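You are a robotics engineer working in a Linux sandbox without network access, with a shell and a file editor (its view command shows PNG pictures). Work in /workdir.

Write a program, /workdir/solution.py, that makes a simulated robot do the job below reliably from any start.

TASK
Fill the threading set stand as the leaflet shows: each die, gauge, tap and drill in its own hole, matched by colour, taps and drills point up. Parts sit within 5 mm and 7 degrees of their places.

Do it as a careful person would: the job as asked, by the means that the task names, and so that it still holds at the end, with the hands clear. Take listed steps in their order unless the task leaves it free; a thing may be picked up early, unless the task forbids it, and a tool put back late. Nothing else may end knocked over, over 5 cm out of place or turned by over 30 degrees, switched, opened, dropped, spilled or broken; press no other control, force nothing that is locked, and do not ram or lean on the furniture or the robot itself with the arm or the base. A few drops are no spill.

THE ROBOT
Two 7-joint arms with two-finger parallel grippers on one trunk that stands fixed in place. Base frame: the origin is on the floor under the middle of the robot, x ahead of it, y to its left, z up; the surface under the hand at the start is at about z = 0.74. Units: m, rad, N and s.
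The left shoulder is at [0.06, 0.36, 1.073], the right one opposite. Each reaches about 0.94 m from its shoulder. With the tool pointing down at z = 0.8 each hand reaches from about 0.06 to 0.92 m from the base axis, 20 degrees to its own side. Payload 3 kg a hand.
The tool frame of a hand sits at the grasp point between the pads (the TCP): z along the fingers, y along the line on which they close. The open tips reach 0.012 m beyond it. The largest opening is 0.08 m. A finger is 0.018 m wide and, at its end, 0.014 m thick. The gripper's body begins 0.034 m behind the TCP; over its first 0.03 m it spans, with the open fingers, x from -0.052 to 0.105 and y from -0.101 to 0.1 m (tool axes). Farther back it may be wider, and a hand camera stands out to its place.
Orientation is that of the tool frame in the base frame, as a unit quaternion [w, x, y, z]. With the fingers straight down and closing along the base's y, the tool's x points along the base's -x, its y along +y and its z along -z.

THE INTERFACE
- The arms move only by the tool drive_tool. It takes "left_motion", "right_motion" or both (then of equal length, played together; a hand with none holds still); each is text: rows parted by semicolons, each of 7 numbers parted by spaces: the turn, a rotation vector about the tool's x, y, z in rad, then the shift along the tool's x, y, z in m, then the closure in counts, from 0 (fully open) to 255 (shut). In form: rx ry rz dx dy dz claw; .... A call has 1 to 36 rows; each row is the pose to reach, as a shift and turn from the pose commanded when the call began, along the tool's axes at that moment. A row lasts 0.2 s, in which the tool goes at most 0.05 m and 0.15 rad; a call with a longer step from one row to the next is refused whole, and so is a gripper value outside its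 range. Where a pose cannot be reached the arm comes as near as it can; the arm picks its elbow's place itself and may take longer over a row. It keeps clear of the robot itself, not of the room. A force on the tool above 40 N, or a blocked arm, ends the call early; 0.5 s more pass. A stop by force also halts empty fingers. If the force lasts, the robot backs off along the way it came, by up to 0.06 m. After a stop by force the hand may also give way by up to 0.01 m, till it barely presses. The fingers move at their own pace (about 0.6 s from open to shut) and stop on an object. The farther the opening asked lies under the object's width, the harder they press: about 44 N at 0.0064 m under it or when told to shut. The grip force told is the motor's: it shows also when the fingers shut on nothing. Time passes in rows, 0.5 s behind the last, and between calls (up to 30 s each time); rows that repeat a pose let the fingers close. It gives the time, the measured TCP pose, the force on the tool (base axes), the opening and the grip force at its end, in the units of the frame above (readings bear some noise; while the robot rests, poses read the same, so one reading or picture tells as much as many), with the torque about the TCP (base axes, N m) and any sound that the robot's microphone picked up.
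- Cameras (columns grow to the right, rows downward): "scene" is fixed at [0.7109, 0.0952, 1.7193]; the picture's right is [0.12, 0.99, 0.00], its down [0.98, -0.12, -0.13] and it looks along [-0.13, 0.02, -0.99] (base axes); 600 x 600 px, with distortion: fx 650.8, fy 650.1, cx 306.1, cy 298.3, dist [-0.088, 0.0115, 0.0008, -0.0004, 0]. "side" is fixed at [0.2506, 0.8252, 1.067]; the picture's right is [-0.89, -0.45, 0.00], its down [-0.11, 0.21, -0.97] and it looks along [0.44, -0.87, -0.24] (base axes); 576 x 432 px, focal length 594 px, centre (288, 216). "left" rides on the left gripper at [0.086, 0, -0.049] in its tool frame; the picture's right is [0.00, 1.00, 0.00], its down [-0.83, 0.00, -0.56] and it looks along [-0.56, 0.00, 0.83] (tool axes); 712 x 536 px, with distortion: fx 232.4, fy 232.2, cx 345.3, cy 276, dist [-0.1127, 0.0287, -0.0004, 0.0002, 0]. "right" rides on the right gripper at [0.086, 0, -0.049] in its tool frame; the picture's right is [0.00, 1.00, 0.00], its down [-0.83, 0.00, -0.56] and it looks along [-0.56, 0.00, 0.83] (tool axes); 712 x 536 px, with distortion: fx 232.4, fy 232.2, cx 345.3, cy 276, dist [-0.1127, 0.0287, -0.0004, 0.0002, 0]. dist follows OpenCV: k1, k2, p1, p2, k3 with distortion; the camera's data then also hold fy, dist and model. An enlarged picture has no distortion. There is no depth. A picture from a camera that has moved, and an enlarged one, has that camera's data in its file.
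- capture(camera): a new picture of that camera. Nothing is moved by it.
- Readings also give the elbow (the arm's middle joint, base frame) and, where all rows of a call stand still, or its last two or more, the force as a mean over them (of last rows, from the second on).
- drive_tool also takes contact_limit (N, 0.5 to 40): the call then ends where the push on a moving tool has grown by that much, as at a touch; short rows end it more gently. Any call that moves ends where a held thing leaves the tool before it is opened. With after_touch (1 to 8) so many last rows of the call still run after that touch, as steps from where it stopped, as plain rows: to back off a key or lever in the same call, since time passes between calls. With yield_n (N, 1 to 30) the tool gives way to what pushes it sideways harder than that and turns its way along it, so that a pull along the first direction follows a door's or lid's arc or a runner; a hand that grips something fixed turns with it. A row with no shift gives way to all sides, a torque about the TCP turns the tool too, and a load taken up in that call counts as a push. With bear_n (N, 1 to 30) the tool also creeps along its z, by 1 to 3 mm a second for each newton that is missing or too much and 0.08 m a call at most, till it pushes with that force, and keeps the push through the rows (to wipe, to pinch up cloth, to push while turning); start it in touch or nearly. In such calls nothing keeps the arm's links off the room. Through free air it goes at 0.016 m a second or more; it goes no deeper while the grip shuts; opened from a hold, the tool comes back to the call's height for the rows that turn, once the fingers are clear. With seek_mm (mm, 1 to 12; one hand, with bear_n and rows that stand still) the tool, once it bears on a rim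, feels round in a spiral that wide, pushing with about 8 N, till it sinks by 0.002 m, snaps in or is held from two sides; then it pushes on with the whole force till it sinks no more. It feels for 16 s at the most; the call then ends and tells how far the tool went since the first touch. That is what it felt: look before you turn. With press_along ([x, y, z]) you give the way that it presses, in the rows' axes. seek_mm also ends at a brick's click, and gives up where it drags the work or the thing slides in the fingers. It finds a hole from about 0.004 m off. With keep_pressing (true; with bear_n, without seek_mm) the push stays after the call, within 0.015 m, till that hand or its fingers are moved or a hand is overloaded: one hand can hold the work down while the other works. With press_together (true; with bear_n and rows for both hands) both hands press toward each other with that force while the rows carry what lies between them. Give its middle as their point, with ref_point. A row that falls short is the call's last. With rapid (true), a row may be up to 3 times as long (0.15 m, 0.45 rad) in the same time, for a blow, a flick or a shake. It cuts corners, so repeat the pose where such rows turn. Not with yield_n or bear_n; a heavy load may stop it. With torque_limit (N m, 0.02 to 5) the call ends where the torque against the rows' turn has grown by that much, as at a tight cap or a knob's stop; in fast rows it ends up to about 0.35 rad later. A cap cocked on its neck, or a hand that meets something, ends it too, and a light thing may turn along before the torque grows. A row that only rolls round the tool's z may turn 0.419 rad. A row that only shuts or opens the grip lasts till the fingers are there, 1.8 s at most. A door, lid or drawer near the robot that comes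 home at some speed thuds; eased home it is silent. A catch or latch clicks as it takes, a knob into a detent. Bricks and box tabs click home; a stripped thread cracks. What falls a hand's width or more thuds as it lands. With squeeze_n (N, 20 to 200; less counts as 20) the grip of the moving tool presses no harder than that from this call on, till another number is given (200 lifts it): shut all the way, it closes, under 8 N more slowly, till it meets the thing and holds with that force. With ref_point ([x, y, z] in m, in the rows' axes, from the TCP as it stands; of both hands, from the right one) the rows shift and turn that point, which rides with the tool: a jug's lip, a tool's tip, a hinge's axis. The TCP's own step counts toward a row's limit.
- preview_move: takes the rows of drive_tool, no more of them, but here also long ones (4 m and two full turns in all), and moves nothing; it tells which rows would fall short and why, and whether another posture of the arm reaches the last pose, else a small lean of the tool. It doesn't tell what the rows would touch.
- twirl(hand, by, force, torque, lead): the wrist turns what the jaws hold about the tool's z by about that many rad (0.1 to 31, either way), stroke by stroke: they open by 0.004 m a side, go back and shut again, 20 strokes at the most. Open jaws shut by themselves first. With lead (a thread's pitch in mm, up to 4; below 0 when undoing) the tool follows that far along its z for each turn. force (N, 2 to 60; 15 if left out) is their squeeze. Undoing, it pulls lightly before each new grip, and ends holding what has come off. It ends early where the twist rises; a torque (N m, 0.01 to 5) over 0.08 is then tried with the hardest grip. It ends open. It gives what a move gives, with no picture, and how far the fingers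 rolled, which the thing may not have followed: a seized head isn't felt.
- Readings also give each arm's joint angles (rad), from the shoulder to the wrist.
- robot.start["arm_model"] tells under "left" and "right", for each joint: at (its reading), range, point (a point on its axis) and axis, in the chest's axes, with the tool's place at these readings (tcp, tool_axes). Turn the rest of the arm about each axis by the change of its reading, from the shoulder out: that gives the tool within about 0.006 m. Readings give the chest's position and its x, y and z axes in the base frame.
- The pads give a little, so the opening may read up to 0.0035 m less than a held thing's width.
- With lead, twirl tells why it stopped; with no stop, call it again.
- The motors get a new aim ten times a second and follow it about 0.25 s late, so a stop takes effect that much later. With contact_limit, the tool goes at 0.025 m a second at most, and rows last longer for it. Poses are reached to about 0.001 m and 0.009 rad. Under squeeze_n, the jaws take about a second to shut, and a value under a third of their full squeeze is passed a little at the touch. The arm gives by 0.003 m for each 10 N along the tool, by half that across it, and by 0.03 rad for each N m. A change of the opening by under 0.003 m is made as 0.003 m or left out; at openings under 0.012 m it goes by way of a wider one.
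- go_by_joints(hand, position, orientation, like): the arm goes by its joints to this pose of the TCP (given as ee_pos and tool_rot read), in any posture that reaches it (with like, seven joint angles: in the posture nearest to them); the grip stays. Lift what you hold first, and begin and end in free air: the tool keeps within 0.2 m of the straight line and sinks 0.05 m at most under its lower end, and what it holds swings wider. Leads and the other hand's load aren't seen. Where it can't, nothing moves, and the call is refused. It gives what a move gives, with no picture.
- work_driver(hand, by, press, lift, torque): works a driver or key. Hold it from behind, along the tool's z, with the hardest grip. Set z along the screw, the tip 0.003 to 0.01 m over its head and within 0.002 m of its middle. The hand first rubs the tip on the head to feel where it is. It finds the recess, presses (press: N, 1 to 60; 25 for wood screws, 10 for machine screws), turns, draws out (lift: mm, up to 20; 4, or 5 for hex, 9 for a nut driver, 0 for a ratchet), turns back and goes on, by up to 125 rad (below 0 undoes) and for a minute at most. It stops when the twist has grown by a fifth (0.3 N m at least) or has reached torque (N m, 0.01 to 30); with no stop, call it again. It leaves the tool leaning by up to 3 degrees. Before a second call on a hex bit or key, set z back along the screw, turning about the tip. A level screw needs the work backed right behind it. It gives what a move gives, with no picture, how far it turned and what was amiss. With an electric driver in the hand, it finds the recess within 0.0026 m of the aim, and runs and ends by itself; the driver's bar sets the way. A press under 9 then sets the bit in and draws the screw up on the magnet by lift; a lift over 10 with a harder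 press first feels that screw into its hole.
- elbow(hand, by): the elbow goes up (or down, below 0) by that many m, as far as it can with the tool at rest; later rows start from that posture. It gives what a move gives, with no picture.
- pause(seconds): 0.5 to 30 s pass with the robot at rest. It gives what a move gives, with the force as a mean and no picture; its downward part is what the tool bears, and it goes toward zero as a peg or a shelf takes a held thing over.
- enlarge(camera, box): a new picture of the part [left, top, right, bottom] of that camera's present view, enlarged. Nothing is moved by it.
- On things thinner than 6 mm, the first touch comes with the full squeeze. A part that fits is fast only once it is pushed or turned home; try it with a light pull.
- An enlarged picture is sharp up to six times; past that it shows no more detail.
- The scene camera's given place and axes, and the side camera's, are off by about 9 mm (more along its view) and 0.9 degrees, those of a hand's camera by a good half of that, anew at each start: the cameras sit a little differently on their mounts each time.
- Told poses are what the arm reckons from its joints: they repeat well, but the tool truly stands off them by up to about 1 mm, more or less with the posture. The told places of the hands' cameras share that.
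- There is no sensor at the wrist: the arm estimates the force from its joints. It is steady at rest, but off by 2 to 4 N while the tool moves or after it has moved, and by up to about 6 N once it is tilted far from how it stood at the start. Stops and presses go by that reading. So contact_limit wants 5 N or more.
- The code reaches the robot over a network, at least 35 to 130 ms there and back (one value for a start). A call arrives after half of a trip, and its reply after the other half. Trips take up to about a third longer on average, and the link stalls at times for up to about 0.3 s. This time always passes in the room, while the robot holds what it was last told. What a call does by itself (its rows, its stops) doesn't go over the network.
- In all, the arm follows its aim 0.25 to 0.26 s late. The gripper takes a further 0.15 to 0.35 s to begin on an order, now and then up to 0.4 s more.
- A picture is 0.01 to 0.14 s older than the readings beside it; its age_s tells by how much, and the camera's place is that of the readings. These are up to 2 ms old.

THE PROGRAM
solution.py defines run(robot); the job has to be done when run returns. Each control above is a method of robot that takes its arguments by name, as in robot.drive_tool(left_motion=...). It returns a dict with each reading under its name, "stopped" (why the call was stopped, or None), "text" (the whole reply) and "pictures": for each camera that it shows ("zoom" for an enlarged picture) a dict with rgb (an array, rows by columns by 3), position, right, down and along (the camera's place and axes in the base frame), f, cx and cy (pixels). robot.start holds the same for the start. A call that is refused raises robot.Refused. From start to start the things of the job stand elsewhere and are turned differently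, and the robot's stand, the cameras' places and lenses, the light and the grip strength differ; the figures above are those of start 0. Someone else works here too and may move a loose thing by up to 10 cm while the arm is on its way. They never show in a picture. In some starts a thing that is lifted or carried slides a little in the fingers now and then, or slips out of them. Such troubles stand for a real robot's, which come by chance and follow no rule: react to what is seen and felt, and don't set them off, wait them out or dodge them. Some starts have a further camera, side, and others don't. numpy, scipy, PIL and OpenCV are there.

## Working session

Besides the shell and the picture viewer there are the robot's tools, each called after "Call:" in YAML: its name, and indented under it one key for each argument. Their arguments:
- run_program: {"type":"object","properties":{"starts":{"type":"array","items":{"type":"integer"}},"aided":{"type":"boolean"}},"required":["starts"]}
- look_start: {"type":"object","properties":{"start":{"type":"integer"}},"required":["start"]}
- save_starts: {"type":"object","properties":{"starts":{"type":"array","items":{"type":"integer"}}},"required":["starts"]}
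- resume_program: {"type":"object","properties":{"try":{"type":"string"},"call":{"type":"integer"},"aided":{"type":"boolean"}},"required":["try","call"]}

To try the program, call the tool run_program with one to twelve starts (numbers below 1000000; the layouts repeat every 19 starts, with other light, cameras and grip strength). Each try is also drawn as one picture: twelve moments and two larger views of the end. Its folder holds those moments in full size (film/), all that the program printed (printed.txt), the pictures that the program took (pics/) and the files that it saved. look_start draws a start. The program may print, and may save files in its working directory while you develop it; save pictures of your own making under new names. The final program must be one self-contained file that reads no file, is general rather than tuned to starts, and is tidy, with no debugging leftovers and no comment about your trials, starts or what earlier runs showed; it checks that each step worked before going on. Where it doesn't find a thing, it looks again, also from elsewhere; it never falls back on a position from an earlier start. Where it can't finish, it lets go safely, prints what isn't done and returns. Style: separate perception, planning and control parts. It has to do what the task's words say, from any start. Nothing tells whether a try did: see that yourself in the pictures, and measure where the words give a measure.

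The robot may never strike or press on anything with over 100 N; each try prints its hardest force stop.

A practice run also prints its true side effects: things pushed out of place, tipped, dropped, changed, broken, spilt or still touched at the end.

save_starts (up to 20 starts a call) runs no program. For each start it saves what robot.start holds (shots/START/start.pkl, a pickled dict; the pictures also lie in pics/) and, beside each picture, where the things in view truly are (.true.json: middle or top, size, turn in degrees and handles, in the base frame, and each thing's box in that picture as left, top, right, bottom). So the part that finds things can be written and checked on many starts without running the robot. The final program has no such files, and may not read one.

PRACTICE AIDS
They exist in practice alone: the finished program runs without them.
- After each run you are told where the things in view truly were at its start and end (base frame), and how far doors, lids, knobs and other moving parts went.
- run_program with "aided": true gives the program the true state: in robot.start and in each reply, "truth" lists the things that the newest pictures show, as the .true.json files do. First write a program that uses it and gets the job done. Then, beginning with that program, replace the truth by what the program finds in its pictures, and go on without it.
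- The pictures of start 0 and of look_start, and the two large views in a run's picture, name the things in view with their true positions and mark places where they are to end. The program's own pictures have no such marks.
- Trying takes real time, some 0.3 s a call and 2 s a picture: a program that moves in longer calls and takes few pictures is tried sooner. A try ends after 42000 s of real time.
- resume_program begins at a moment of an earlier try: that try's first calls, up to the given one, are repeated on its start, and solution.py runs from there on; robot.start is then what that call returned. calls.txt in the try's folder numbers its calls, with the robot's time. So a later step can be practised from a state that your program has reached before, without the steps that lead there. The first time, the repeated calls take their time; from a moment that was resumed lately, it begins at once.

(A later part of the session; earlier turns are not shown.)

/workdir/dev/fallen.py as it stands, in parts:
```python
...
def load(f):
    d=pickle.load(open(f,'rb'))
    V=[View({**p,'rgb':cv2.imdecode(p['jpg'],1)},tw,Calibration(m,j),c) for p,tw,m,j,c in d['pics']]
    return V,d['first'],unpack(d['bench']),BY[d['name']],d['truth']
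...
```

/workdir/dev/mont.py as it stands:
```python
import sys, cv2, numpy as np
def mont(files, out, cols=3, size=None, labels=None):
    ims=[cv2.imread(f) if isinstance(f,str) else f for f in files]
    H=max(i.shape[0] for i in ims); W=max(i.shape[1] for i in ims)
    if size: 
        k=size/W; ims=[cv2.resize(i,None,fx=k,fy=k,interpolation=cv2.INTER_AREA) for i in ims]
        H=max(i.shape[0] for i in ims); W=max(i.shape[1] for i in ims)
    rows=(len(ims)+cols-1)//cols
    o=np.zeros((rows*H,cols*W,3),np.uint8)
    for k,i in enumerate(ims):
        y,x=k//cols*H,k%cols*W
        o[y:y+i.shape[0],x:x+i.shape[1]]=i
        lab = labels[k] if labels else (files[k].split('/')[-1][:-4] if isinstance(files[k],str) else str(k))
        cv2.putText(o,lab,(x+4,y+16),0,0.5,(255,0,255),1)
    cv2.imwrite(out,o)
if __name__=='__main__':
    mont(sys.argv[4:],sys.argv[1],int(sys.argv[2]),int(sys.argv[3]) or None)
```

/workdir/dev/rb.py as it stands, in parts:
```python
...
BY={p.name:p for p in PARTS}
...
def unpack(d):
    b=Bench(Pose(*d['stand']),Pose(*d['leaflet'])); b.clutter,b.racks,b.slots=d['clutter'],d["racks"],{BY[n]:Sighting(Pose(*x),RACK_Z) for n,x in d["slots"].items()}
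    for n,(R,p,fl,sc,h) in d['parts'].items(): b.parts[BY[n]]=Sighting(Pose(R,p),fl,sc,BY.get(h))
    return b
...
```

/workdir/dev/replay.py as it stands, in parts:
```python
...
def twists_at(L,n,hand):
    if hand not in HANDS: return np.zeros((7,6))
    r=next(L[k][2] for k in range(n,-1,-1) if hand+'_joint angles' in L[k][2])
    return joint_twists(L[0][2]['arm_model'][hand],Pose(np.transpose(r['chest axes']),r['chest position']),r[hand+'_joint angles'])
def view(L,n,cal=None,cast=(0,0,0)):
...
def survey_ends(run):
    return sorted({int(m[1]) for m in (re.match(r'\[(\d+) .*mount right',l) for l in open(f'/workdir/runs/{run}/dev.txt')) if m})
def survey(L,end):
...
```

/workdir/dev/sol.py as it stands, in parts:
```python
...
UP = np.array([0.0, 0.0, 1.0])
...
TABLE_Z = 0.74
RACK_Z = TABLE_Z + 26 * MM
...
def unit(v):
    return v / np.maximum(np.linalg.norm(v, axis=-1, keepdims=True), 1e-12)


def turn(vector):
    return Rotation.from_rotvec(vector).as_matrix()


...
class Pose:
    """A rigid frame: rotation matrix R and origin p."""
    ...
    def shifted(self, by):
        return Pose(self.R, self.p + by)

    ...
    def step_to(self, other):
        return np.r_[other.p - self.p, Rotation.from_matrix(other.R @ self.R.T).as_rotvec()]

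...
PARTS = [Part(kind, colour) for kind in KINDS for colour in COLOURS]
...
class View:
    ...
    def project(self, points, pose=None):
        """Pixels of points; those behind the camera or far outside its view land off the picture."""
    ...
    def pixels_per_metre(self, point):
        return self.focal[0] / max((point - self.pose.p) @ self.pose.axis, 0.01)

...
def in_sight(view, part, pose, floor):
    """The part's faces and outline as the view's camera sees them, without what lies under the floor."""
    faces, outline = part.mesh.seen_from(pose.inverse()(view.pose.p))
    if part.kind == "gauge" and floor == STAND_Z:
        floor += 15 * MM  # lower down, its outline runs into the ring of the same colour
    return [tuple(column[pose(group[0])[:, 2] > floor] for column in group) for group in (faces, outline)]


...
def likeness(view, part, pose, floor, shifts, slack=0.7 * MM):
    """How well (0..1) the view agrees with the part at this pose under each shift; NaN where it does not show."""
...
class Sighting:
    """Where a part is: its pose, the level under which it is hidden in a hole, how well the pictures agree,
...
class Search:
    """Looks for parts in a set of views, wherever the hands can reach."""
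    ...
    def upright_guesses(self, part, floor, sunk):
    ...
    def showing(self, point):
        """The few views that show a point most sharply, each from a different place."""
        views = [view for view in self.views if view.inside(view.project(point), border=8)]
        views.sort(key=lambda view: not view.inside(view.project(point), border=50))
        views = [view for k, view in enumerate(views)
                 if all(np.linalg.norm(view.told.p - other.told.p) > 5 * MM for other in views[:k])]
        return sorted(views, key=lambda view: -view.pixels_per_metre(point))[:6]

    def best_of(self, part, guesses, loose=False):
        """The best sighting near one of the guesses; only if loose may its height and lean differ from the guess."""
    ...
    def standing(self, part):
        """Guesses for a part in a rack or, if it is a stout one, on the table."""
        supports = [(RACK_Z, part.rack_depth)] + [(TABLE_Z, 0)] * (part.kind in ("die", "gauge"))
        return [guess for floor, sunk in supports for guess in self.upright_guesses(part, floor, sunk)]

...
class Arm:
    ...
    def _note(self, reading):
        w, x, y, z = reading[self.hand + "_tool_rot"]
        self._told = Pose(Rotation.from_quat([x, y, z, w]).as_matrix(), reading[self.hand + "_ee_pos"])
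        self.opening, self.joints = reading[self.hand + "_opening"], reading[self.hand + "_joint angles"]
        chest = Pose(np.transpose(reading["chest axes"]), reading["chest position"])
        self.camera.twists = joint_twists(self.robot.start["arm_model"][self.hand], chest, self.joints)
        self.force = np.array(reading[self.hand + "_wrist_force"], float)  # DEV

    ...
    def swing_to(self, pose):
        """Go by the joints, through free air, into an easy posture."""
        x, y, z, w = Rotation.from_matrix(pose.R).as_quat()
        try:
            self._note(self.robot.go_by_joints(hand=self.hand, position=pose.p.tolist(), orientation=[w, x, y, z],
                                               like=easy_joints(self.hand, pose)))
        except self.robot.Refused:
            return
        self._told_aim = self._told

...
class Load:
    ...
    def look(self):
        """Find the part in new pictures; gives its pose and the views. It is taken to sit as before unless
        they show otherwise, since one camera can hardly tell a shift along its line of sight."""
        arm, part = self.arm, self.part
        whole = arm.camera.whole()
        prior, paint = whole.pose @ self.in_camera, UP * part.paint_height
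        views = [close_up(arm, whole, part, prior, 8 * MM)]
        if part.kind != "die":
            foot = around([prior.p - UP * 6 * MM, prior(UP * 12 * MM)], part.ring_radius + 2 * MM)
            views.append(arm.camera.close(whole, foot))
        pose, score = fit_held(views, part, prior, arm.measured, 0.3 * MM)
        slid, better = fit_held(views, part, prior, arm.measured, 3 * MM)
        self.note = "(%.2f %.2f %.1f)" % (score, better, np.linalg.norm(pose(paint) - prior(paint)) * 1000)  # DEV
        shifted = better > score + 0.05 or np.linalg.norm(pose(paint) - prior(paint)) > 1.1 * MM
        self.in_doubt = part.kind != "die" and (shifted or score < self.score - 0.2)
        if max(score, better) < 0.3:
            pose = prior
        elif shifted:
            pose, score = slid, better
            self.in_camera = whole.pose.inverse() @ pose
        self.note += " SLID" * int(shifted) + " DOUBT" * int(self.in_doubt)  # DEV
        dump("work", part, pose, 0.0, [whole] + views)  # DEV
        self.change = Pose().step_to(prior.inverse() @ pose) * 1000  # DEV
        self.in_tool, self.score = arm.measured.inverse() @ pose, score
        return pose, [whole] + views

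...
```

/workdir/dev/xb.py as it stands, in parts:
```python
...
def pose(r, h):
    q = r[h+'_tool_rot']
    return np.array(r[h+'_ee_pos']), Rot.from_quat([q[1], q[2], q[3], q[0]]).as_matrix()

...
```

```bash
cd /workdir && sed -n '197,201p' runs/026_start110/replies.txt | cut -c1-330; echo; sed -n '560,565p;596,599p' runs/026_start110/replies.txt | cut -c1-330; echo; grep -B9 -A12 "^\[105 " runs/026_start109/dev.txt | cut -c1-150;  sed -n '103,107p;122,125p;134,138p;235,239p' runs/026_start109/replies.txt | cut -c1-230; cd dev; python3 - <<'E'
from rb import *
import glob
for r,n in (('025_start104','green gauge'),('025_start107','red drill'),('026_start110','blue drill')):
    f=sorted(glob.glob(f'../runs/{r}/bench_*.pkl'),key=lambda f:int(f.split('_')[-1][:-4]))[0]
    s=unpack(pickle.load(open(f,'rb'))).parts[BY[n]]; print(r,n,s.pose.p*1000,s.floor,s.score)
E
```

```text
197 drive_tool {'left_motion': 2} '171.2 [0.6758, 0.0421, 0.7918] [-0.5, 0.0, -0.4] 0.0374 ' 
198 drive_tool {'left_motion': 4, 'contact_limit': 7.0} "172.6 [0.6766, 0.0417, 0.7884] [-0.8, 1.0, 0.9] 0.0374 stopped in row 4 (left hand): the force on the tool changed by as much as was asked; the commanded pose now lies on the row's line, as far along as the tool got" 
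199 drive_tool {'left_motion': 1} '173.3 [0.6767, 0.0416, 0.7884] [-0.2, 0.1, -1.1] 0.0474 stopped in row 1 (left hand): the force on the tool passed its limit at 40 N (the readings are from after the stop); the commanded pose is now the measured one' 
200 drive_tool {'left_motion': 5} '174.8 [0.6761, 0.0413, 0.8287] [-0.5, -0.1, -1.8] 0.0459 ' 
201 capture {'camera': 'left'} 'taken' 

560 capture {'camera': 'right'} 'taken' 
561 enlarge {'camera': 'right', 'box': [129, 233, 531, 536]} '1.59 times; it has an f, cx and cy of its own' 
562 drive_tool {'right_motion': 5} '498.6 [0.6832, -0.1346, 0.8704] [-1.0, -0.2, 0.5] 0.0085 ' 
563 preview_move {'right_motion': 4} 'every row is in reach' 
564 drive_tool {'right_motion': 13} '501.8 [0.5728, 0.144, 0.9413] [0.1, 0.8, 0.6] 0.0085 ' 
565 drive_tool {'right_motion': 5} '503.4 [0.5735, 0.1439, 0.9719] [1.5, 1.0, 0.2] 0.0085 ' 
596 drive_tool {'right_motion': 2} '526.7 [0.6883, -0.1371, 0.8634] [0.7, -0.2, 0.3] 0.0085 ' 
597 drive_tool {'right_motion': 8, 'contact_limit': 7.0} "529.0 [0.6881, -0.137, 0.8401] [0.7, 0.9, 1.4] 0.0085 stopped in row 8 (right hand): the force on the tool changed by as much as was asked; the commanded pose now lies on the row's line, as far along as the tool got" 
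598 drive_tool {'right_motion': 1} '530.2 [0.6882, -0.137, 0.8401] [0.9, 0.9, 1.1] 0.0163 ' 
599 drive_tool {'right_motion': 5} '531.8 [0.6886, -0.1369, 0.9527] [0.7, 1.3, 0.6] 0.0163 ' 

[77 84s] found 0.80 0.89 0.92 0.94 0.99 0.77 0.95 0.90 0.75 0.76 0.75 0.65 0.81 0.77 0.77 0.85
[80 103s] leg red die left 0.5 tilt 0  
[83 105s] hover 0.95 [ 0.57  0.02  0.12 -0.23 -0.84 -0.  ]
[88 110s] grasp 0.0372 0.88 [-0.14 -0.41  0.08 -0.22 -3.43  0.  ]
[93 116s] high (0.88 0.88 0.1) [ 0.18 -0.06  0.05 -2.94 -8.06 -0.  ]
[96 119s]   off [  0.85   2.56 -13.81] lean [15.15  0.98] (0.88 0.89 0.1) 14 -0.1 [ 0.13  0.08 -5.06]
[99 122s]   off [ 0.22 -0.99 -7.13] lean [-6.07 -2.91] (0.88 0.88 0.1) 14 0.0 [ 0.08  0.12 -2.34]
[102 124s]   off [ 0.21  0.28 -3.86] lean [-6.29 -1.73] (0.91 0.91 0.2) 13 -0.2 [-0.11 -0.13 -2.82]
[104 126s] sunk red die 2.4 of 3.0 [1.  1.7 0.1]
[105 135s] SEEK [-2.79 -1.81 -0.3 ] stopped in row 2 (left hand): the force on the tool passed its limit at 40 N (the readings are from after the stop
[112 145s] high (0.91 0.92 0.4) [  0.35  -0.06   0.35  -2.25 -12.34  -0.  ]
[115 147s]   off [ -0.71   0.78 -12.15] lean [11.56 -1.33] (0.91 0.91 0.5) 14 -0.0 [  0.32   0.39 -11.3 ]
[118 150s]   off [ 0.37 -0.42 -6.78] lean [10.33 -1.82] (0.88 0.89 0.3) 14 -0.2 [  0.16   0.34 -10.11]
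[121 152s]   off [-0.36  0.24 -3.55] lean [ 9.63 -1.71] (0.94 0.95 0.3) 13 -0.0 [  0.15   0.34 -10.01]
[123 154s] sunk red die 5.1 of 2.7 [ 0.3  0.2 -0.4]
[124 155s] STOPPED left [ 0.53 -0.4  -0.2  -3.69  1.35  5.44] stopped in row 1 (left hand): the force on the tool passed its limit at 40 N (the readin
[127 157s] placed 0.93 [ 0.1  -0.18  0.01 -1.6   0.38]
[128 157s] leg blue die left 0.0 tilt 0  
[131 160s] hover 0.95 [-0.05 -0.09  0.08 -0.59 -0.41 -0.  ]
[136 163s] grasp 0.0286 0.91 [-0.02 -0.54  0.11 -2.35 -1.58 -0.  ]
[137 165s] STOPPED left [-0.45  0.02  0.66  0.27 -3.22 -2.26] stopped in row 4 (left hand): the held thing left the tool; the commanded pose is now th
[137 165s] TROUBLE blue die it is no longer in the fingers
103 drive_tool {'left_motion': 2} '89.9 [0.6232, 0.1013, 0.7949] [0.4, 1.1, -1.4] 0.0372 ' 
104 drive_tool {'left_motion': 4, 'contact_limit': 7.0} "91.2 [0.6234, 0.1015, 0.789] [1.0, 1.7, 0.1] 0.0372 stopped in row 4 (left hand): the force on the tool changed by as much as was asked; the commanded pose now lies on the r
105 drive_tool {'left_motion': 2, 'bear_n': 8, 'seek_mm': 3, 'press_along': 1} '98.3 [0.6222, 0.1022, 0.7887] [0.5, 0.8, -0.7] 0.0372 stopped in row 2 (left hand): the force on the tool passed its limit at 40 N (the readings are f
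106 drive_tool {'left_motion': 4} '99.7 [0.6227, 0.1016, 0.8026] [-1.2, 2.0, -0.3] 0.0372 ' 
107 preview_move {'left_motion': 4} 'every row is in reach' 
122 drive_tool {'left_motion': 2} '112.2 [0.6237, 0.1017, 0.7947] [-0.8, 0.6, 0.4] 0.0372 ' 
123 drive_tool {'left_motion': 4, 'contact_limit': 7.0} "113.5 [0.6234, 0.1019, 0.7886] [0.3, 0.2, -0.4] 0.0372 stopped in row 4 (left hand): the force on the tool changed by as much as was asked; the commanded pose now lies on th
124 drive_tool {'left_motion': 1} '114.1 [0.6234, 0.102, 0.7884] [0.2, 0.5, 0.1] 0.0471 stopped in row 1 (left hand): the force on the tool passed its limit at 40 N (the readings are from after the stop); the commanded pose is now
125 drive_tool {'left_motion': 5} '115.7 [0.6232, 0.1024, 0.8289] [-0.5, 1.0, 0.2] 0.0464 ' 
134 drive_tool {'left_motion': 1} '124.7 [0.6579, 0.3217, 0.7835] [-1.2, -0.7, 0.0] 0.0286 ' 
135 capture {'camera': 'left'} 'taken' 
136 enlarge {'camera': 'left', 'box': [212, 260, 468, 452]} '2.54 times; it has an f, cx and cy of its own' 
137 drive_tool {'left_motion': 4} '126.3 [0.6578, 0.3217, 0.7963] [-0.4, 1.5, 0.0] 0.0 stopped in row 4 (left hand): the held thing left the tool; the commanded pose is now the measured one' 
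138 drive_tool {'left_motion': 6} '128.1 [0.6581, 0.3218, 0.9527] [0.3, 1.5, 0.8] 0.0 ' 
235 capture {'camera': 'left'} 'taken' 
236 enlarge {'camera': 'left', 'box': [220, 265, 469, 453]} '2.61 times; it has an f, cx and cy of its own' 
237 drive_tool {'left_motion': 2} '197.2 [0.6223, 0.1601, 0.793] [-2.0, 1.3, 0.9] 0.0288 ' 
238 drive_tool {'left_motion': 4, 'contact_limit': 7.0} '198.4 [0.6217, 0.16, 0.7882] [0.3, 2.0, -1.8] 0.0286 stopped in row 3 (left hand): the force on the tool passed its limit at 40 N (the readings are from after the stop); the
239 drive_tool {'left_motion': 1} '199.4 [0.6217, 0.1601, 0.7883] [0.4, 2.3, -1.2] 0.0387 ' 
025_start104 green gauge [764.18 239.   745.65] 0.766 0.7059876937617163
025_start107 red drill [ 806.9  -258.12  744.15] 0.766 0.8023731562733243
026_start110 blue drill [ 690.62 -141.05  744.18] 0.766 0.7288245945512996
```

```bash
cd /workdir && sed -n '546,563p' runs/026_start110/replies.txt | grep drive | cut -c1-130; grep -B1 -A4 "leg .* right" runs/026_start110/dev.txt | grep -E "leg .*right|hover|grasp|high" | cut -c1-110 | tail -28; echo;  grep -A4 "leg .* right" runs/025_start107/dev.txt | grep -E "leg .*right|hover|grasp|high" | cut -c1-110 | tail -22
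```

```text
547 drive_tool {'left_motion': 4} '481.7 [0.5255, 0.1225, 0.9526] [-0.2, 0.0, -1.8] 0.0144 ' 
548 drive_tool {'left_motion': 14} '485.1 [0.35, 0.5506, 1.0798] [-1.0, -0.5, 0.1] 0.0144 ' 
550 drive_tool {'right_motion': 19} '489.5 [0.6866, -0.1377, 0.8865] [0.7, 0.8, 0.2] 0.0189 ' 
554 drive_tool {'right_motion': 6} '491.8 [0.6836, -0.1353, 0.8862] [1.4, 1.2, 0.5] 0.0189 ' 
557 drive_tool {'right_motion': 2} '492.9 [0.6834, -0.1352, 0.8811] [0.0, 1.0, -0.1] 0.0189 ' 
558 drive_tool {'right_motion': 11, 'contact_limit': 9} '495.7 [0.6835, -0.1346, 0.8403] [0.7, 0.8, 1.0] 0.0189 ' 
559 drive_tool {'right_motion': 1} '496.8 [0.6844, -0.1353, 0.8406] [3.3, -0.2, 0.9] 0.0085 ' 
562 drive_tool {'right_motion': 5} '498.6 [0.6832, -0.1346, 0.8704] [-1.0, -0.2, 0.5] 0.0085 ' 
[151 168s] grasp 0.0241 0.94 [ 0.46  0.16  0.1   1.95 -1.89  0.  ]
[156 172s] high (0.93 0.94 0.2) [ 0.12 -0.11  0.04  5.93 -5.19  0.  ]
[238 252s] leg blue gauge right 1.4 tilt 0  
[241 255s] hover 0.91 [  0.14  -0.08   0.02  -0.14   0.39 -76.55]
[246 260s] grasp 0.0141 0.91 [-0.36 -0.07 -0.07 -2.21 -1.72 22.49]
[252 267s] high (0.90 0.90 0.1) [ 0.08 -0.05  0.08 -3.15 -1.65 -9.97]
[308 321s] leg red gauge right 0.8 tilt 10  
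[312 325s] hover 0.99 [ -0.4    0.79   0.03  -0.2   -0.69 -33.35]
[317 329s] grasp 0.0163 0.99 [ 0.34 -0.01 -0.09 -1.54  2.05 18.71]
[323 335s] high (0.99 0.99 0.1) [  0.16   0.14   0.01   1.58  -2.38 -13.01]
[446 454s] leg yellow tap right 1.6 tilt 0  
[449 456s] hover 0.79 [-0.08  0.35  0.02 -0.08 -0.14 -0.  ]
[454 460s] grasp 0.0081 0.78 [ 0.01 -0.13  0.02  0.01 -0.39  0.  ]
[460 465s] high (0.79 0.80 0.1) [-0.04 -0.08 -0.03 -1.27  2.31  0.  ]
[549 555s] leg blue drill right 0.3 tilt 0  
[552 558s] hover 0.78 [-2.34  2.37 -0.    0.55  0.56 -0.  ]
[553 558s] leg blue drill right 0.3 tilt 0  
[556 560s] hover 0.76 [ 0.09  0.12 -0.    0.17  0.37 -0.  ]
[561 566s] grasp 0.0085 0.75 [ 1.93  0.09  0.02 -2.4  -3.98 -0.  ]
[570 575s] high (0.75 0.75 1.4) SLID DOUBT [-1.05  1.44 -0.94  8.57  2.64  0.  ]
[674 664s] leg blue drill right 1.1 tilt -10  
[677 666s] hover 0.83 [-0.46 -0.49  0.    0.13  0.19 -0.  ]
[682 670s] grasp 0.0085 0.81 [ 0.1  -0.54 -0.03  2.54 -2.51  0.  ]
[689 677s] high (0.82 0.82 0.4) [-0.34 -0.31 -0.09 -1.99  1.8  -0.  ]
[708 698s] leg red drill right 0.9 tilt 10  
[711 700s] hover 0.66 [-0.43 -0.25  0.02  0.71  0.88 -0.  ]
[716 704s] grasp 0.01 0.67 [-0.19  0.01  0.07  2.18  4.37  0.  ]
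[722 712s] high (0.75 0.75 0.1) [-0.07 -0.02  0.08 -0.72 -0.52  0.  ]

[320 316s] grasp 0.016 0.99 [-0.64  0.26  0.08 -1.7   0.34 12.47]
[326 325s] high (0.99 0.99 0.3) [ 0.15 -0.1   0.24 -0.9  -2.31 -9.53]
[345 355s] leg green tap right 0.9 tilt 0  
[348 358s] hover 0.71 [ 0.31  0.92  0.04  0.84  0.46 -0.  ]
[353 362s] grasp 0.0158 0.67 [ 0.14 -0.48  0.   -3.2   0.19 -0.  ]
[359 371s] high (0.73 0.72 0.2) [-0.2   0.05 -0.06 -0.78  1.81 -0.  ]
[378 395s] leg yellow tap right 0.8 tilt 0  
[381 398s] hover 0.75 [-0.08  1.97 -0.    0.06 -0.23  0.  ]
[386 403s] grasp 0.0079 0.82 [0.14 0.47 0.09 0.62 0.12 0.  ]
[392 409s] high (0.76 0.77 0.2) [-0.34 -0.05  0.04  0.49  7.05  0.  ]
[483 514s] leg blue drill right 0.4 tilt 0  
[486 517s] hover 0.7 [-2.52  5.88  0.02 -0.14  0.02  0.  ]
[487 517s] leg blue drill right 0.3 tilt 0  
[490 519s] hover 0.7 [ 0.42 -0.04  0.01  0.07  0.09 -0.  ]
[495 524s] grasp 0.0083 0.71 [ 1.16  0.23  0.01 -6.07 -9.1  -0.  ]
[501 531s] high (0.77 0.76 0.7) [-0.76  0.22  0.11  0.16  4.63 -0.  ]
[541 578s] leg red drill right 0.0 tilt 0  
[544 580s] hover 0.68 [-3.2   7.79  0.03 -0.01  0.42 -0.  ]
[545 580s] leg red drill right 0.0 tilt 0  
[548 582s] hover 0.73 [-0.08 -0.01  0.03  0.14 -0.06 -0.  ]
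[553 586s] grasp 0.0099 0.72 [ 1.   -0.34  0.12 -6.64 -7.21  0.  ]
[559 593s] high (0.82 0.81 0.3) [-0.35  0.1   0.13  1.21  2.94  0.  ]
```

```bash
cd /workdir/dev && cat hook.py | head -50; cat > t51.py <<'E'
from replay import *
import sys
def pose(r,h):
    w,x,y,z=r[h+'_tool_rot']; return Pose(Rotation.from_quat([x,y,z,w]).as_matrix(),r[h+'_ee_pos'])
L=hook.load('/workdir/runs/'+sys.argv[1]); h=sys.argv[2]
aim=None
for n,e in enumerate(L):
    name,kw,r=e[0],e[1],e[2]
    if aim is None: aim=pose(r,h); aim2=aim; continue
    if name=='go_by_joints' and kw['hand']==h:
        w,x,y,z=kw['orientation']; aim2=Pose(Rotation.from_quat([x,y,z,w]).as_matrix(),kw['position']); aim=pose(r,h)
        print(n,'JOINTS',(aim2.step_to(aim)*1000).round(1),r['text'][:200].replace('\n',' '))
    elif name=='drive_tool' and h+'_motion' in kw:
        v=np.array(kw[h+'_motion'].split(';')[-1].split(),float); s=Pose(turn(v[:3]),v[3:6]); m=pose(r,h); st=r['stopped'] or ''
        if "row's line" in st:
            def f(a):
                line=unit((a@s).p-a.p); return a.shifted(line*((m.p-a.p)@line))
            aim,aim2=f(aim),f(aim2)
        elif st: aim=aim2=m; print(n,st[:60])
        else: aim,aim2=aim@s,aim2@s
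        if np.linalg.norm(v[3:6])>0.15: print(n,(aim.step_to(m)*1000).round(1),(aim2.step_to(m)*1000).round(1))
E
python3 t51.py 025_start107 right
```

```text
"""Records every call of a run (development only)."""
import pickle, time, numpy as np, cv2
class Rec:
    def __init__(s, robot):
        s._r = robot; s.start = robot.start; s.Refused = robot.Refused; s.log = open('log.pkl', 'wb'); s.n = 0; s.truth = robot.start.get('truth')
        s.txt = open('replies.txt', 'w'); s.ids = {}
        pickle.dump(('start', {}, {k: v for k, v in robot.start.items() if k != 'pictures'}), s.log)
    def __getattr__(s, name):
        f = getattr(s._r, name)
        def call(**kw):
            try: r = f(**kw)
            except s.Refused as e:
                s.n += 1; pickle.dump((name, kw, {'refused': str(e)}), s.log); s.txt.write(f"{s.n} {name} REFUSED {e}\n"); raise
            s.n += 1
            if r.get('truth'): s.truth = r['truth']
            lean = dict(r); lean['pictures'] = {}
            for k, p in r.get('pictures', {}).items():
                s.ids[id(p)] = s.n
                lean['pictures'][k] = {**p, 'rgb': None, 'jpg': cv2.imencode('.jpg', p['rgb'], [cv2.IMWRITE_JPEG_QUALITY, 97, cv2.IMWRITE_JPEG_SAMPLING_FACTOR, cv2.IMWRITE_JPEG_SAMPLING_FACTOR_444])[1]}
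            pickle.dump((name, kw, lean), s.log); s.log.flush()
            h = 'left' if 'left_motion' in kw else 'right'
            more = f"{r['time_s']} {r[h+'_ee_pos']} {r[h+'_wrist_force']} {r[h+'_opening']} {r['stopped'] or ''}" if name == 'drive_tool' else r.get('text', '')[:200]
            sound = [l for l in r.get('text', '').split('\n') if 'sound' in l or 'heard' in l]
            s.txt.write(f"{s.n} {name} { {k: (v if len(str(v)) < 40 else str(v).count(';') + 1) for k, v in kw.items()} } {more!r} {sound or ''}\n"); s.txt.flush()
            return r
        return call
def load(path):
    out = []
    with open(path + '/log.pkl', 'rb') as f:
        while True:
            try: out.append(pickle.load(f))
            except (EOFError, pickle.UnpicklingError): return out
def picture(L, n):
    p = dict(next(iter(L[n][2]['pictures'].values()))); p['rgb'] = cv2.imdecode(p['jpg'], 1); return p
3 [-0.3  0.   0.4  0.   0.   0. ] [-0.3  0.   0.4  0.   0.   0. ]
4 JOINTS [-0.3  0.2  0.   2.   0.   2. ] time_s: 8.8 left_ee_pos: [0.3499, 0.5501, 1.0805] left_tool_rot: [0.0, 0.0, 1.0, 0.0] left_wrist_force: [1.5, -2.6, -0.4] left_wrist_torque: [0.34, 0.14, -0.1] left_opening: 0.0799 left_gripper_force:
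48 [ 1.  -0.4 -1.  -5.6  1.  -4.6] [ 0.1  0.4 -0.4 -3.6  1.  -2.6]
63 [ 0.7 -1.1 -0.8 -5.8  1.1  1.5] [-0.5 -0.2  0.1 -3.8  1.1  3.5]
72 [ 1.3 -0.5 -1.2 -1.8  1.  -1.6] [-0.1  0.2 -0.1  0.2  1.   0.4]
81 [ 0.8 -1.5 -0.5 -3.6 -1.6 -0.7] [-0.2 -0.2  0.2 -1.6 -1.6  1.3]
91 [ 1.3 -1.  -1.1 -3.2 -2.8 -6.3] [-0.2  0.1  0.1 -1.2 -2.8 -4.3]
110 [-0.3 -0.4  0.3 -0.9  3.2  3. ] [-0.6 -0.2 -1.   1.1  3.2  4.9]
111 JOINTS [ 0.1 -0.3 -0.1  0.   4.   2. ] time_s: 91.5 left_ee_pos: [0.35, 0.5494, 1.0803] left_tool_rot: [-0.002, 0.002, 1.0, 0.002] left_wrist_force: [1.6, -0.1, -2.3] left_wrist_torque: [0.04, 0.13, -0.22] left_opening: 0.0799 left_gripper
238 [ 0.2  0.8  0.2 -2.7 -4.4  2.2] [-1.3  1.2 -1.3 -2.7 -0.4  4.2]
248 [-0.3  0.9  0.2 -1.  -1.7 -0. ] [-2.2  1.2 -1.2 -1.   2.3  2. ]
271 [-0.7  0.1 -1.1  3.2  3.3  4.8] [-0.6 -0.2  0.2  3.2  7.3  6.8]
312 [-2.9  2.2 -1.6  2.5  4.9  3.1] [-4.5  2.7 -1.7  2.5  8.9  5.1]
323 [-3.8  2.9 -0.7 -2.3  4.2  8. ] [-5.7  3.2 -0.5 -2.3  8.3 10. ]
346 [-2.7  2.4 -1.2  4.  -1.1  4. ] [-4.1  2.9 -1.7  4.   2.9  6. ]
356 [-3.1  1.5 -0.1  2.4  1.5  0.5] [-4.8  1.6  0.2  2.4  5.5  2.5]
379 [-2.3  2.7 -1.4 -1.1 -0.4  5.4] [-3.8  3.2 -2.2 -1.1  3.6  7.4]
389 [-3.2  3.1 -0.4  4.7  2.4 -0. ] [-5.   3.5 -1.1  4.7  6.3  2. ]
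412 [-0.5  0.3 -0.2  1.2  3.4  4.7] [-0.4  0.   1.3  1.2  7.4  6.7]
484 [-3.4  3.4 -1.8  3.   2.4  6.1] [-4.8  4.1 -2.2  3.   6.4  8.1]
498 [-3.9  2.6 -1.6  4.3  7.6  3.2] [-5.5  2.9 -1.4  4.3 11.6  5.2]
511 [-4.1  1.2  0.3  3.4  4.1  6.8] [-5.1  1.1  1.4  3.4  8.1  8.8]
519 [-4.4  3.  -1.1  3.4  2.5  3.7] [-6.   3.3 -0.9  3.4  6.5  5.8]
542 [-2.9  3.4 -0.9  5.   2.1 10.9] [-4.1  4.  -1.4  5.   6.1 12.9]
556 [-4.5  2.3  0.5  2.9  8.   0.3] [-6.   2.5  0.7  2.9 12.   2.3]
579 [-1.3  0.3 -0.   3.3  7.5  4.7] [-1.2  0.   1.   3.3 11.5  6.7]
695 [-3.7  2.8 -1.1  0.2  6.8  6.6] [-4.6  2.9 -1.1  0.2 10.8  8.6]
709 [-4.5  2.1 -2.   3.4  9.5  5.8] [-5.7  2.3 -2.1  3.4 13.5  7.8]
717 [-5.2  2.  -0.4  4.5  8.   4.1] [-6.5  2.1 -0.2  4.5 12.   6.1]
725 [-1.3 -0.2  0.   7.6  6.4 10.5] [-1.2 -0.5  1.1  7.6 10.4 12.5]
726 JOINTS [-0.3  0.2  0.  -2.   0.   2. ] time_s: 620.6 left_ee_pos: [0.3499, 0.5502, 1.0802] left_tool_rot: [-0.001, -0.001, 1.0, 0.001] left_wrist_force: [-0.6, -2.8, -1.0] left_wrist_torque: [0.28, -0.14, -0.09] left_opening: 0.0797 left_g
```

```bash
cd /workdir/dev && cat replay.py; cat > t52.py <<'E'
from rb import *
import sys
for run in sys.argv[1:]:
    L=hook.load('/workdir/runs/'+run); end=survey_ends(run)[0]
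    St,V,cal,miss,leaf=survey(L,end); S=Search(V,St,leaf)
    for part in PARTS[:8]:
        out=[]
        for floor,sunk in ((RACK_Z,part.rack_depth),(TABLE_Z,0)):
            s=S.best_of(part,S.upright_guesses(part,floor,sunk)); out.append('%.2f %s'%(s.score,(s.pose.p*1000).round(0)))
        print(run,part.name,out,len(S.showing(s.pose.p+UP*.04)))
E
python3 t52.py 025_start104 025_start102 026_start109
```

```text
"""Rebuild the views of a recorded survey."""
import hook,re
from sol import *
np.set_printoptions(precision=2, suppress=True, linewidth=200)
def twists_at(L,n,hand):
    if hand not in HANDS: return np.zeros((7,6))
    r=next(L[k][2] for k in range(n,-1,-1) if hand+'_joint angles' in L[k][2])
    return joint_twists(L[0][2]['arm_model'][hand],Pose(np.transpose(r['chest axes']),r['chest position']),r[hand+'_joint angles'])
def view(L,n,cal=None,cast=(0,0,0)):
    return View(hook.picture(L,n),twists_at(L,n,L[n][1]['camera']),cal or Calibration(),cast)
def survey_ends(run):
    return sorted({int(m[1]) for m in (re.match(r'\[(\d+) .*mount right',l) for l in open(f'/workdir/runs/{run}/dev.txt')) if m})
def survey(L,end):
    caps=[n for n in range(end,max(end-110,0),-1) if L[n][0]=='capture'][:9][::-1]
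    sc=caps[0]; assert L[sc][1]['camera']=='scene',caps
    whole=view(L,sc); rough,_=search_stand(whole,(.65,0),(.3,.4),np.radians(np.arange(0,360,2)))
    sv=view(L,sc+1); ss,_=fit_stand([sv],rough,False); St=level(ss)
    S={h:[] for h in HANDS}; cast={'scene':colour_cast(sv,ss)}
    for n in caps[1:]:
        h=L[n][1]['camera']; w=view(L,n); v=view(L,n+1)
        rough,_=search_stand(w,St.p[:2],(.05,.05),St.yaw+np.radians(np.arange(-5,5.1,1)))
        p,rings=fit_stand([v],rough,False)
        if rings>=7: S[h].append((v,v.pose.inverse()@p)); cast[h]=colour_cast(v,p)
    St,cal,miss=calibrate(S,{h:Calibration() for h in HANDS},St)
    cal['scene']=Calibration(Pose().step_to(sv.told.inverse()@St@ss.inverse()@sv.pose))
    V=[view(L,n,cal[L[n][1]['camera']],cast[L[n][1]['camera']]) for n in range(sc,end+1) if L[n][0]=='enlarge' and L[n-1][0]!='capture']
    return St,V,cal,miss,find_leaflet(view(L,sc,cal['scene'],cast['scene']),St)
025_start104 yellow die ['0.90 [ 575. -287.  766.]', '0.00 [0. 0. 0.]'] 6
025_start104 blue die ['0.92 [636. 139. 766.]', '0.00 [0. 0. 0.]'] 6
025_start104 red die ['0.93 [579. 133. 766.]', '0.00 [0. 0. 0.]'] 6
025_start104 green die ['0.94 [ 632. -278.  766.]', '0.00 [0. 0. 0.]'] 6
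025_start104 yellow gauge ['0.99 [697. 119. 746.]', '0.81 [697. 119. 741.]'] 6
025_start104 blue gauge ['0.83 [ 693. -295.  746.]', '0.69 [ 695. -297.  741.]'] 6
025_start104 red gauge ['0.95 [ 685. -244.  746.]', '0.77 [ 686. -244.  741.]'] 6
025_start104 green gauge ['0.65 [764. 238. 746.]', '0.65 [764. 239. 741.]'] 6
025_start102 yellow die ['0.90 [ 455. -187.  766.]', '0.00 [0. 0. 0.]'] 6
025_start102 blue die ['0.88 [591. 232. 766.]', '0.00 [0. 0. 0.]'] 6
025_start102 red die ['0.92 [533. 230. 766.]', '0.00 [0. 0. 0.]'] 6
025_start102 green die ['0.91 [ 512. -195.  766.]', '0.00 [0. 0. 0.]'] 6
025_start102 yellow gauge ['0.99 [649. 207. 746.]', '0.71 [649. 208. 741.]'] 6
025_start102 blue gauge ['0.79 [ 566. -229.  747.]', '0.51 [ 566. -231.  741.]'] 6
025_start102 red gauge ['0.94 [ 573. -178.  746.]', '0.75 [ 573. -178.  741.]'] 6
025_start102 green gauge ['0.58 [646. 257. 747.]', '0.57 [650. 259. 740.]'] 6
026_start109 yellow die ['0.80 [526. -77. 766.]', '0.00 [0. 0. 0.]'] 6
026_start109 blue die ['0.90 [659. 321. 766.]', '0.00 [0. 0. 0.]'] 6
026_start109 red die ['0.92 [601. 320. 766.]', '0.00 [0. 0. 0.]'] 6
026_start109 green die ['0.94 [583. -87. 766.]', '0.00 [0. 0. 0.]'] 6
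026_start109 yellow gauge ['0.99 [717. 295. 746.]', '0.74 [719. 295. 741.]'] 6
026_start109 blue gauge ['0.77 [ 636. -123.  747.]', '0.54 [ 636. -125.  741.]'] 6
026_start109 red gauge ['0.95 [645. -72. 746.]', '0.66 [645. -71. 741.]'] 6
026_start109 green gauge ['0.82 [663. 394. 745.]', '0.90 [663. 394. 740.]'] 6
```

```bash
cd /workdir/dev && cat dv.py | head -30; cat > t53.py <<'E'
from rb import *
import sys
rows=[]
for run,true in (('025_start104',(.767,.241,.74)),('025_start102',(.647,.259,.746))):
    L=hook.load('/workdir/runs/'+run); end=survey_ends(run)[0]
    St,V,cal,miss,leaf=survey(L,end); S=Search(V,St,leaf); part=BY['green gauge']
    s=S.best_of(part,S.standing(part)); floor=TABLE_Z if true[2]<.745 else RACK_Z
    print([g.pose.p.round(3) for g in S.standing(part) if np.linalg.norm(g.pose.p-true)<.03])
    t=S.best_of(part,[Sighting(Pose(p=true),floor)]); print(s.score,s.pose.p*1000,t.score,t.pose.p*1000)
    ims=[]
    for v in S.showing(s.pose.p+UP*.04):
        c=v.project(s.pose.p+UP*.04); sc=300/(v.pixels_per_metre(s.pose.p)*.12); M=np.array([[sc,0,125-sc*c[0]],[0,sc,150-sc*c[1]]])
        im=cv2.warpAffine(v.rgb,M,(250,300))[...,::-1].copy()
        for q,col in ((s,(0,0,255)),(t,(255,0,255))):
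            for p in v.project(q.pose(in_sight(v,part,q.pose,q.floor)[1][0]))[::3]: cv2.circle(im,tuple(np.int32(M@np.r_[p,1])),0,col,-1)
        cv2.putText(im,'%.2f %.2f'%tuple(likeness(v,part,q.pose,q.floor,np.zeros((1,3)))[0] for q in (s,t)),(3,15),0,.5,(0,0,255),1)
        ims.append(im)
    rows.append(np.hstack(ims))
cv2.imwrite('../v/a.png',np.vstack(rows))
E
python3 t53.py
```

```text
"""View dumps: dv.py RUN n1 n2 ..."""
import sys,pickle,hook
from sol import *
from mont import mont
np.set_printoptions(precision=2, suppress=True, linewidth=200)
BY={p.name:p for p in PARTS}
def dumps(run):
    out=[]
    with open(f'/workdir/runs/{run}/dump.pkl','rb') as f:
        while True:
            try: out.append(pickle.load(f))
            except EOFError: return out
def vws(L,d):
    out=[]
    for n,(R,p,cast) in zip(d['ids'],d['cams']):
        v=View(hook.picture(L,n),np.zeros((7,6)),Calibration(),cast); v.pose=Pose(R,p); out.append(v)
    return out
def draw(v,part,pose,floor=0,img=None,stand=None):
    img=v.rgb[:,:,::-1].copy() if img is None else img
    f,o=in_sight(v,part,pose,floor); px,n,_=across(v,pose,o)
    for p,k in zip(px,o[3]): cv2.circle(img,tuple(np.int32(np.clip(p,-999,9999)*16)),12,(255,0,255) if k==MARK else (255,255,0),-1,cv2.LINE_AA,4)
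    if stand:
        a=np.radians(np.arange(0,360,10)); c=np.c_[np.cos(a),np.sin(a),0*a]
        for q in PARTS:
            for p in v.project(stand(q.hole+q.ring_radius*c)): cv2.circle(img,tuple(np.int32(np.clip(p,-999,9999)*16)),10,(0,0,0),-1,cv2.LINE_AA,4)
    return img
if __name__=='__main__':
    run=sys.argv[1]; L=hook.load('/workdir/runs/'+run); ims=[]; labs=[]
    for d in dumps(run):
        if d['n'] in map(int,sys.argv[2:]):
[array([0.76, 0.23, 0.75]), array([0.76, 0.23, 0.74])]
0.6515709593221402 [764.17 238.98 740.57] 0.9229904128765547 [767.03 241.15 740.12]
[array([0.65, 0.25, 0.75]), array([0.65, 0.26, 0.74])]
0.5766057631895846 [646.29 256.56 746.61] 0.8877034073341205 [647.83 259.41 746.56]
```

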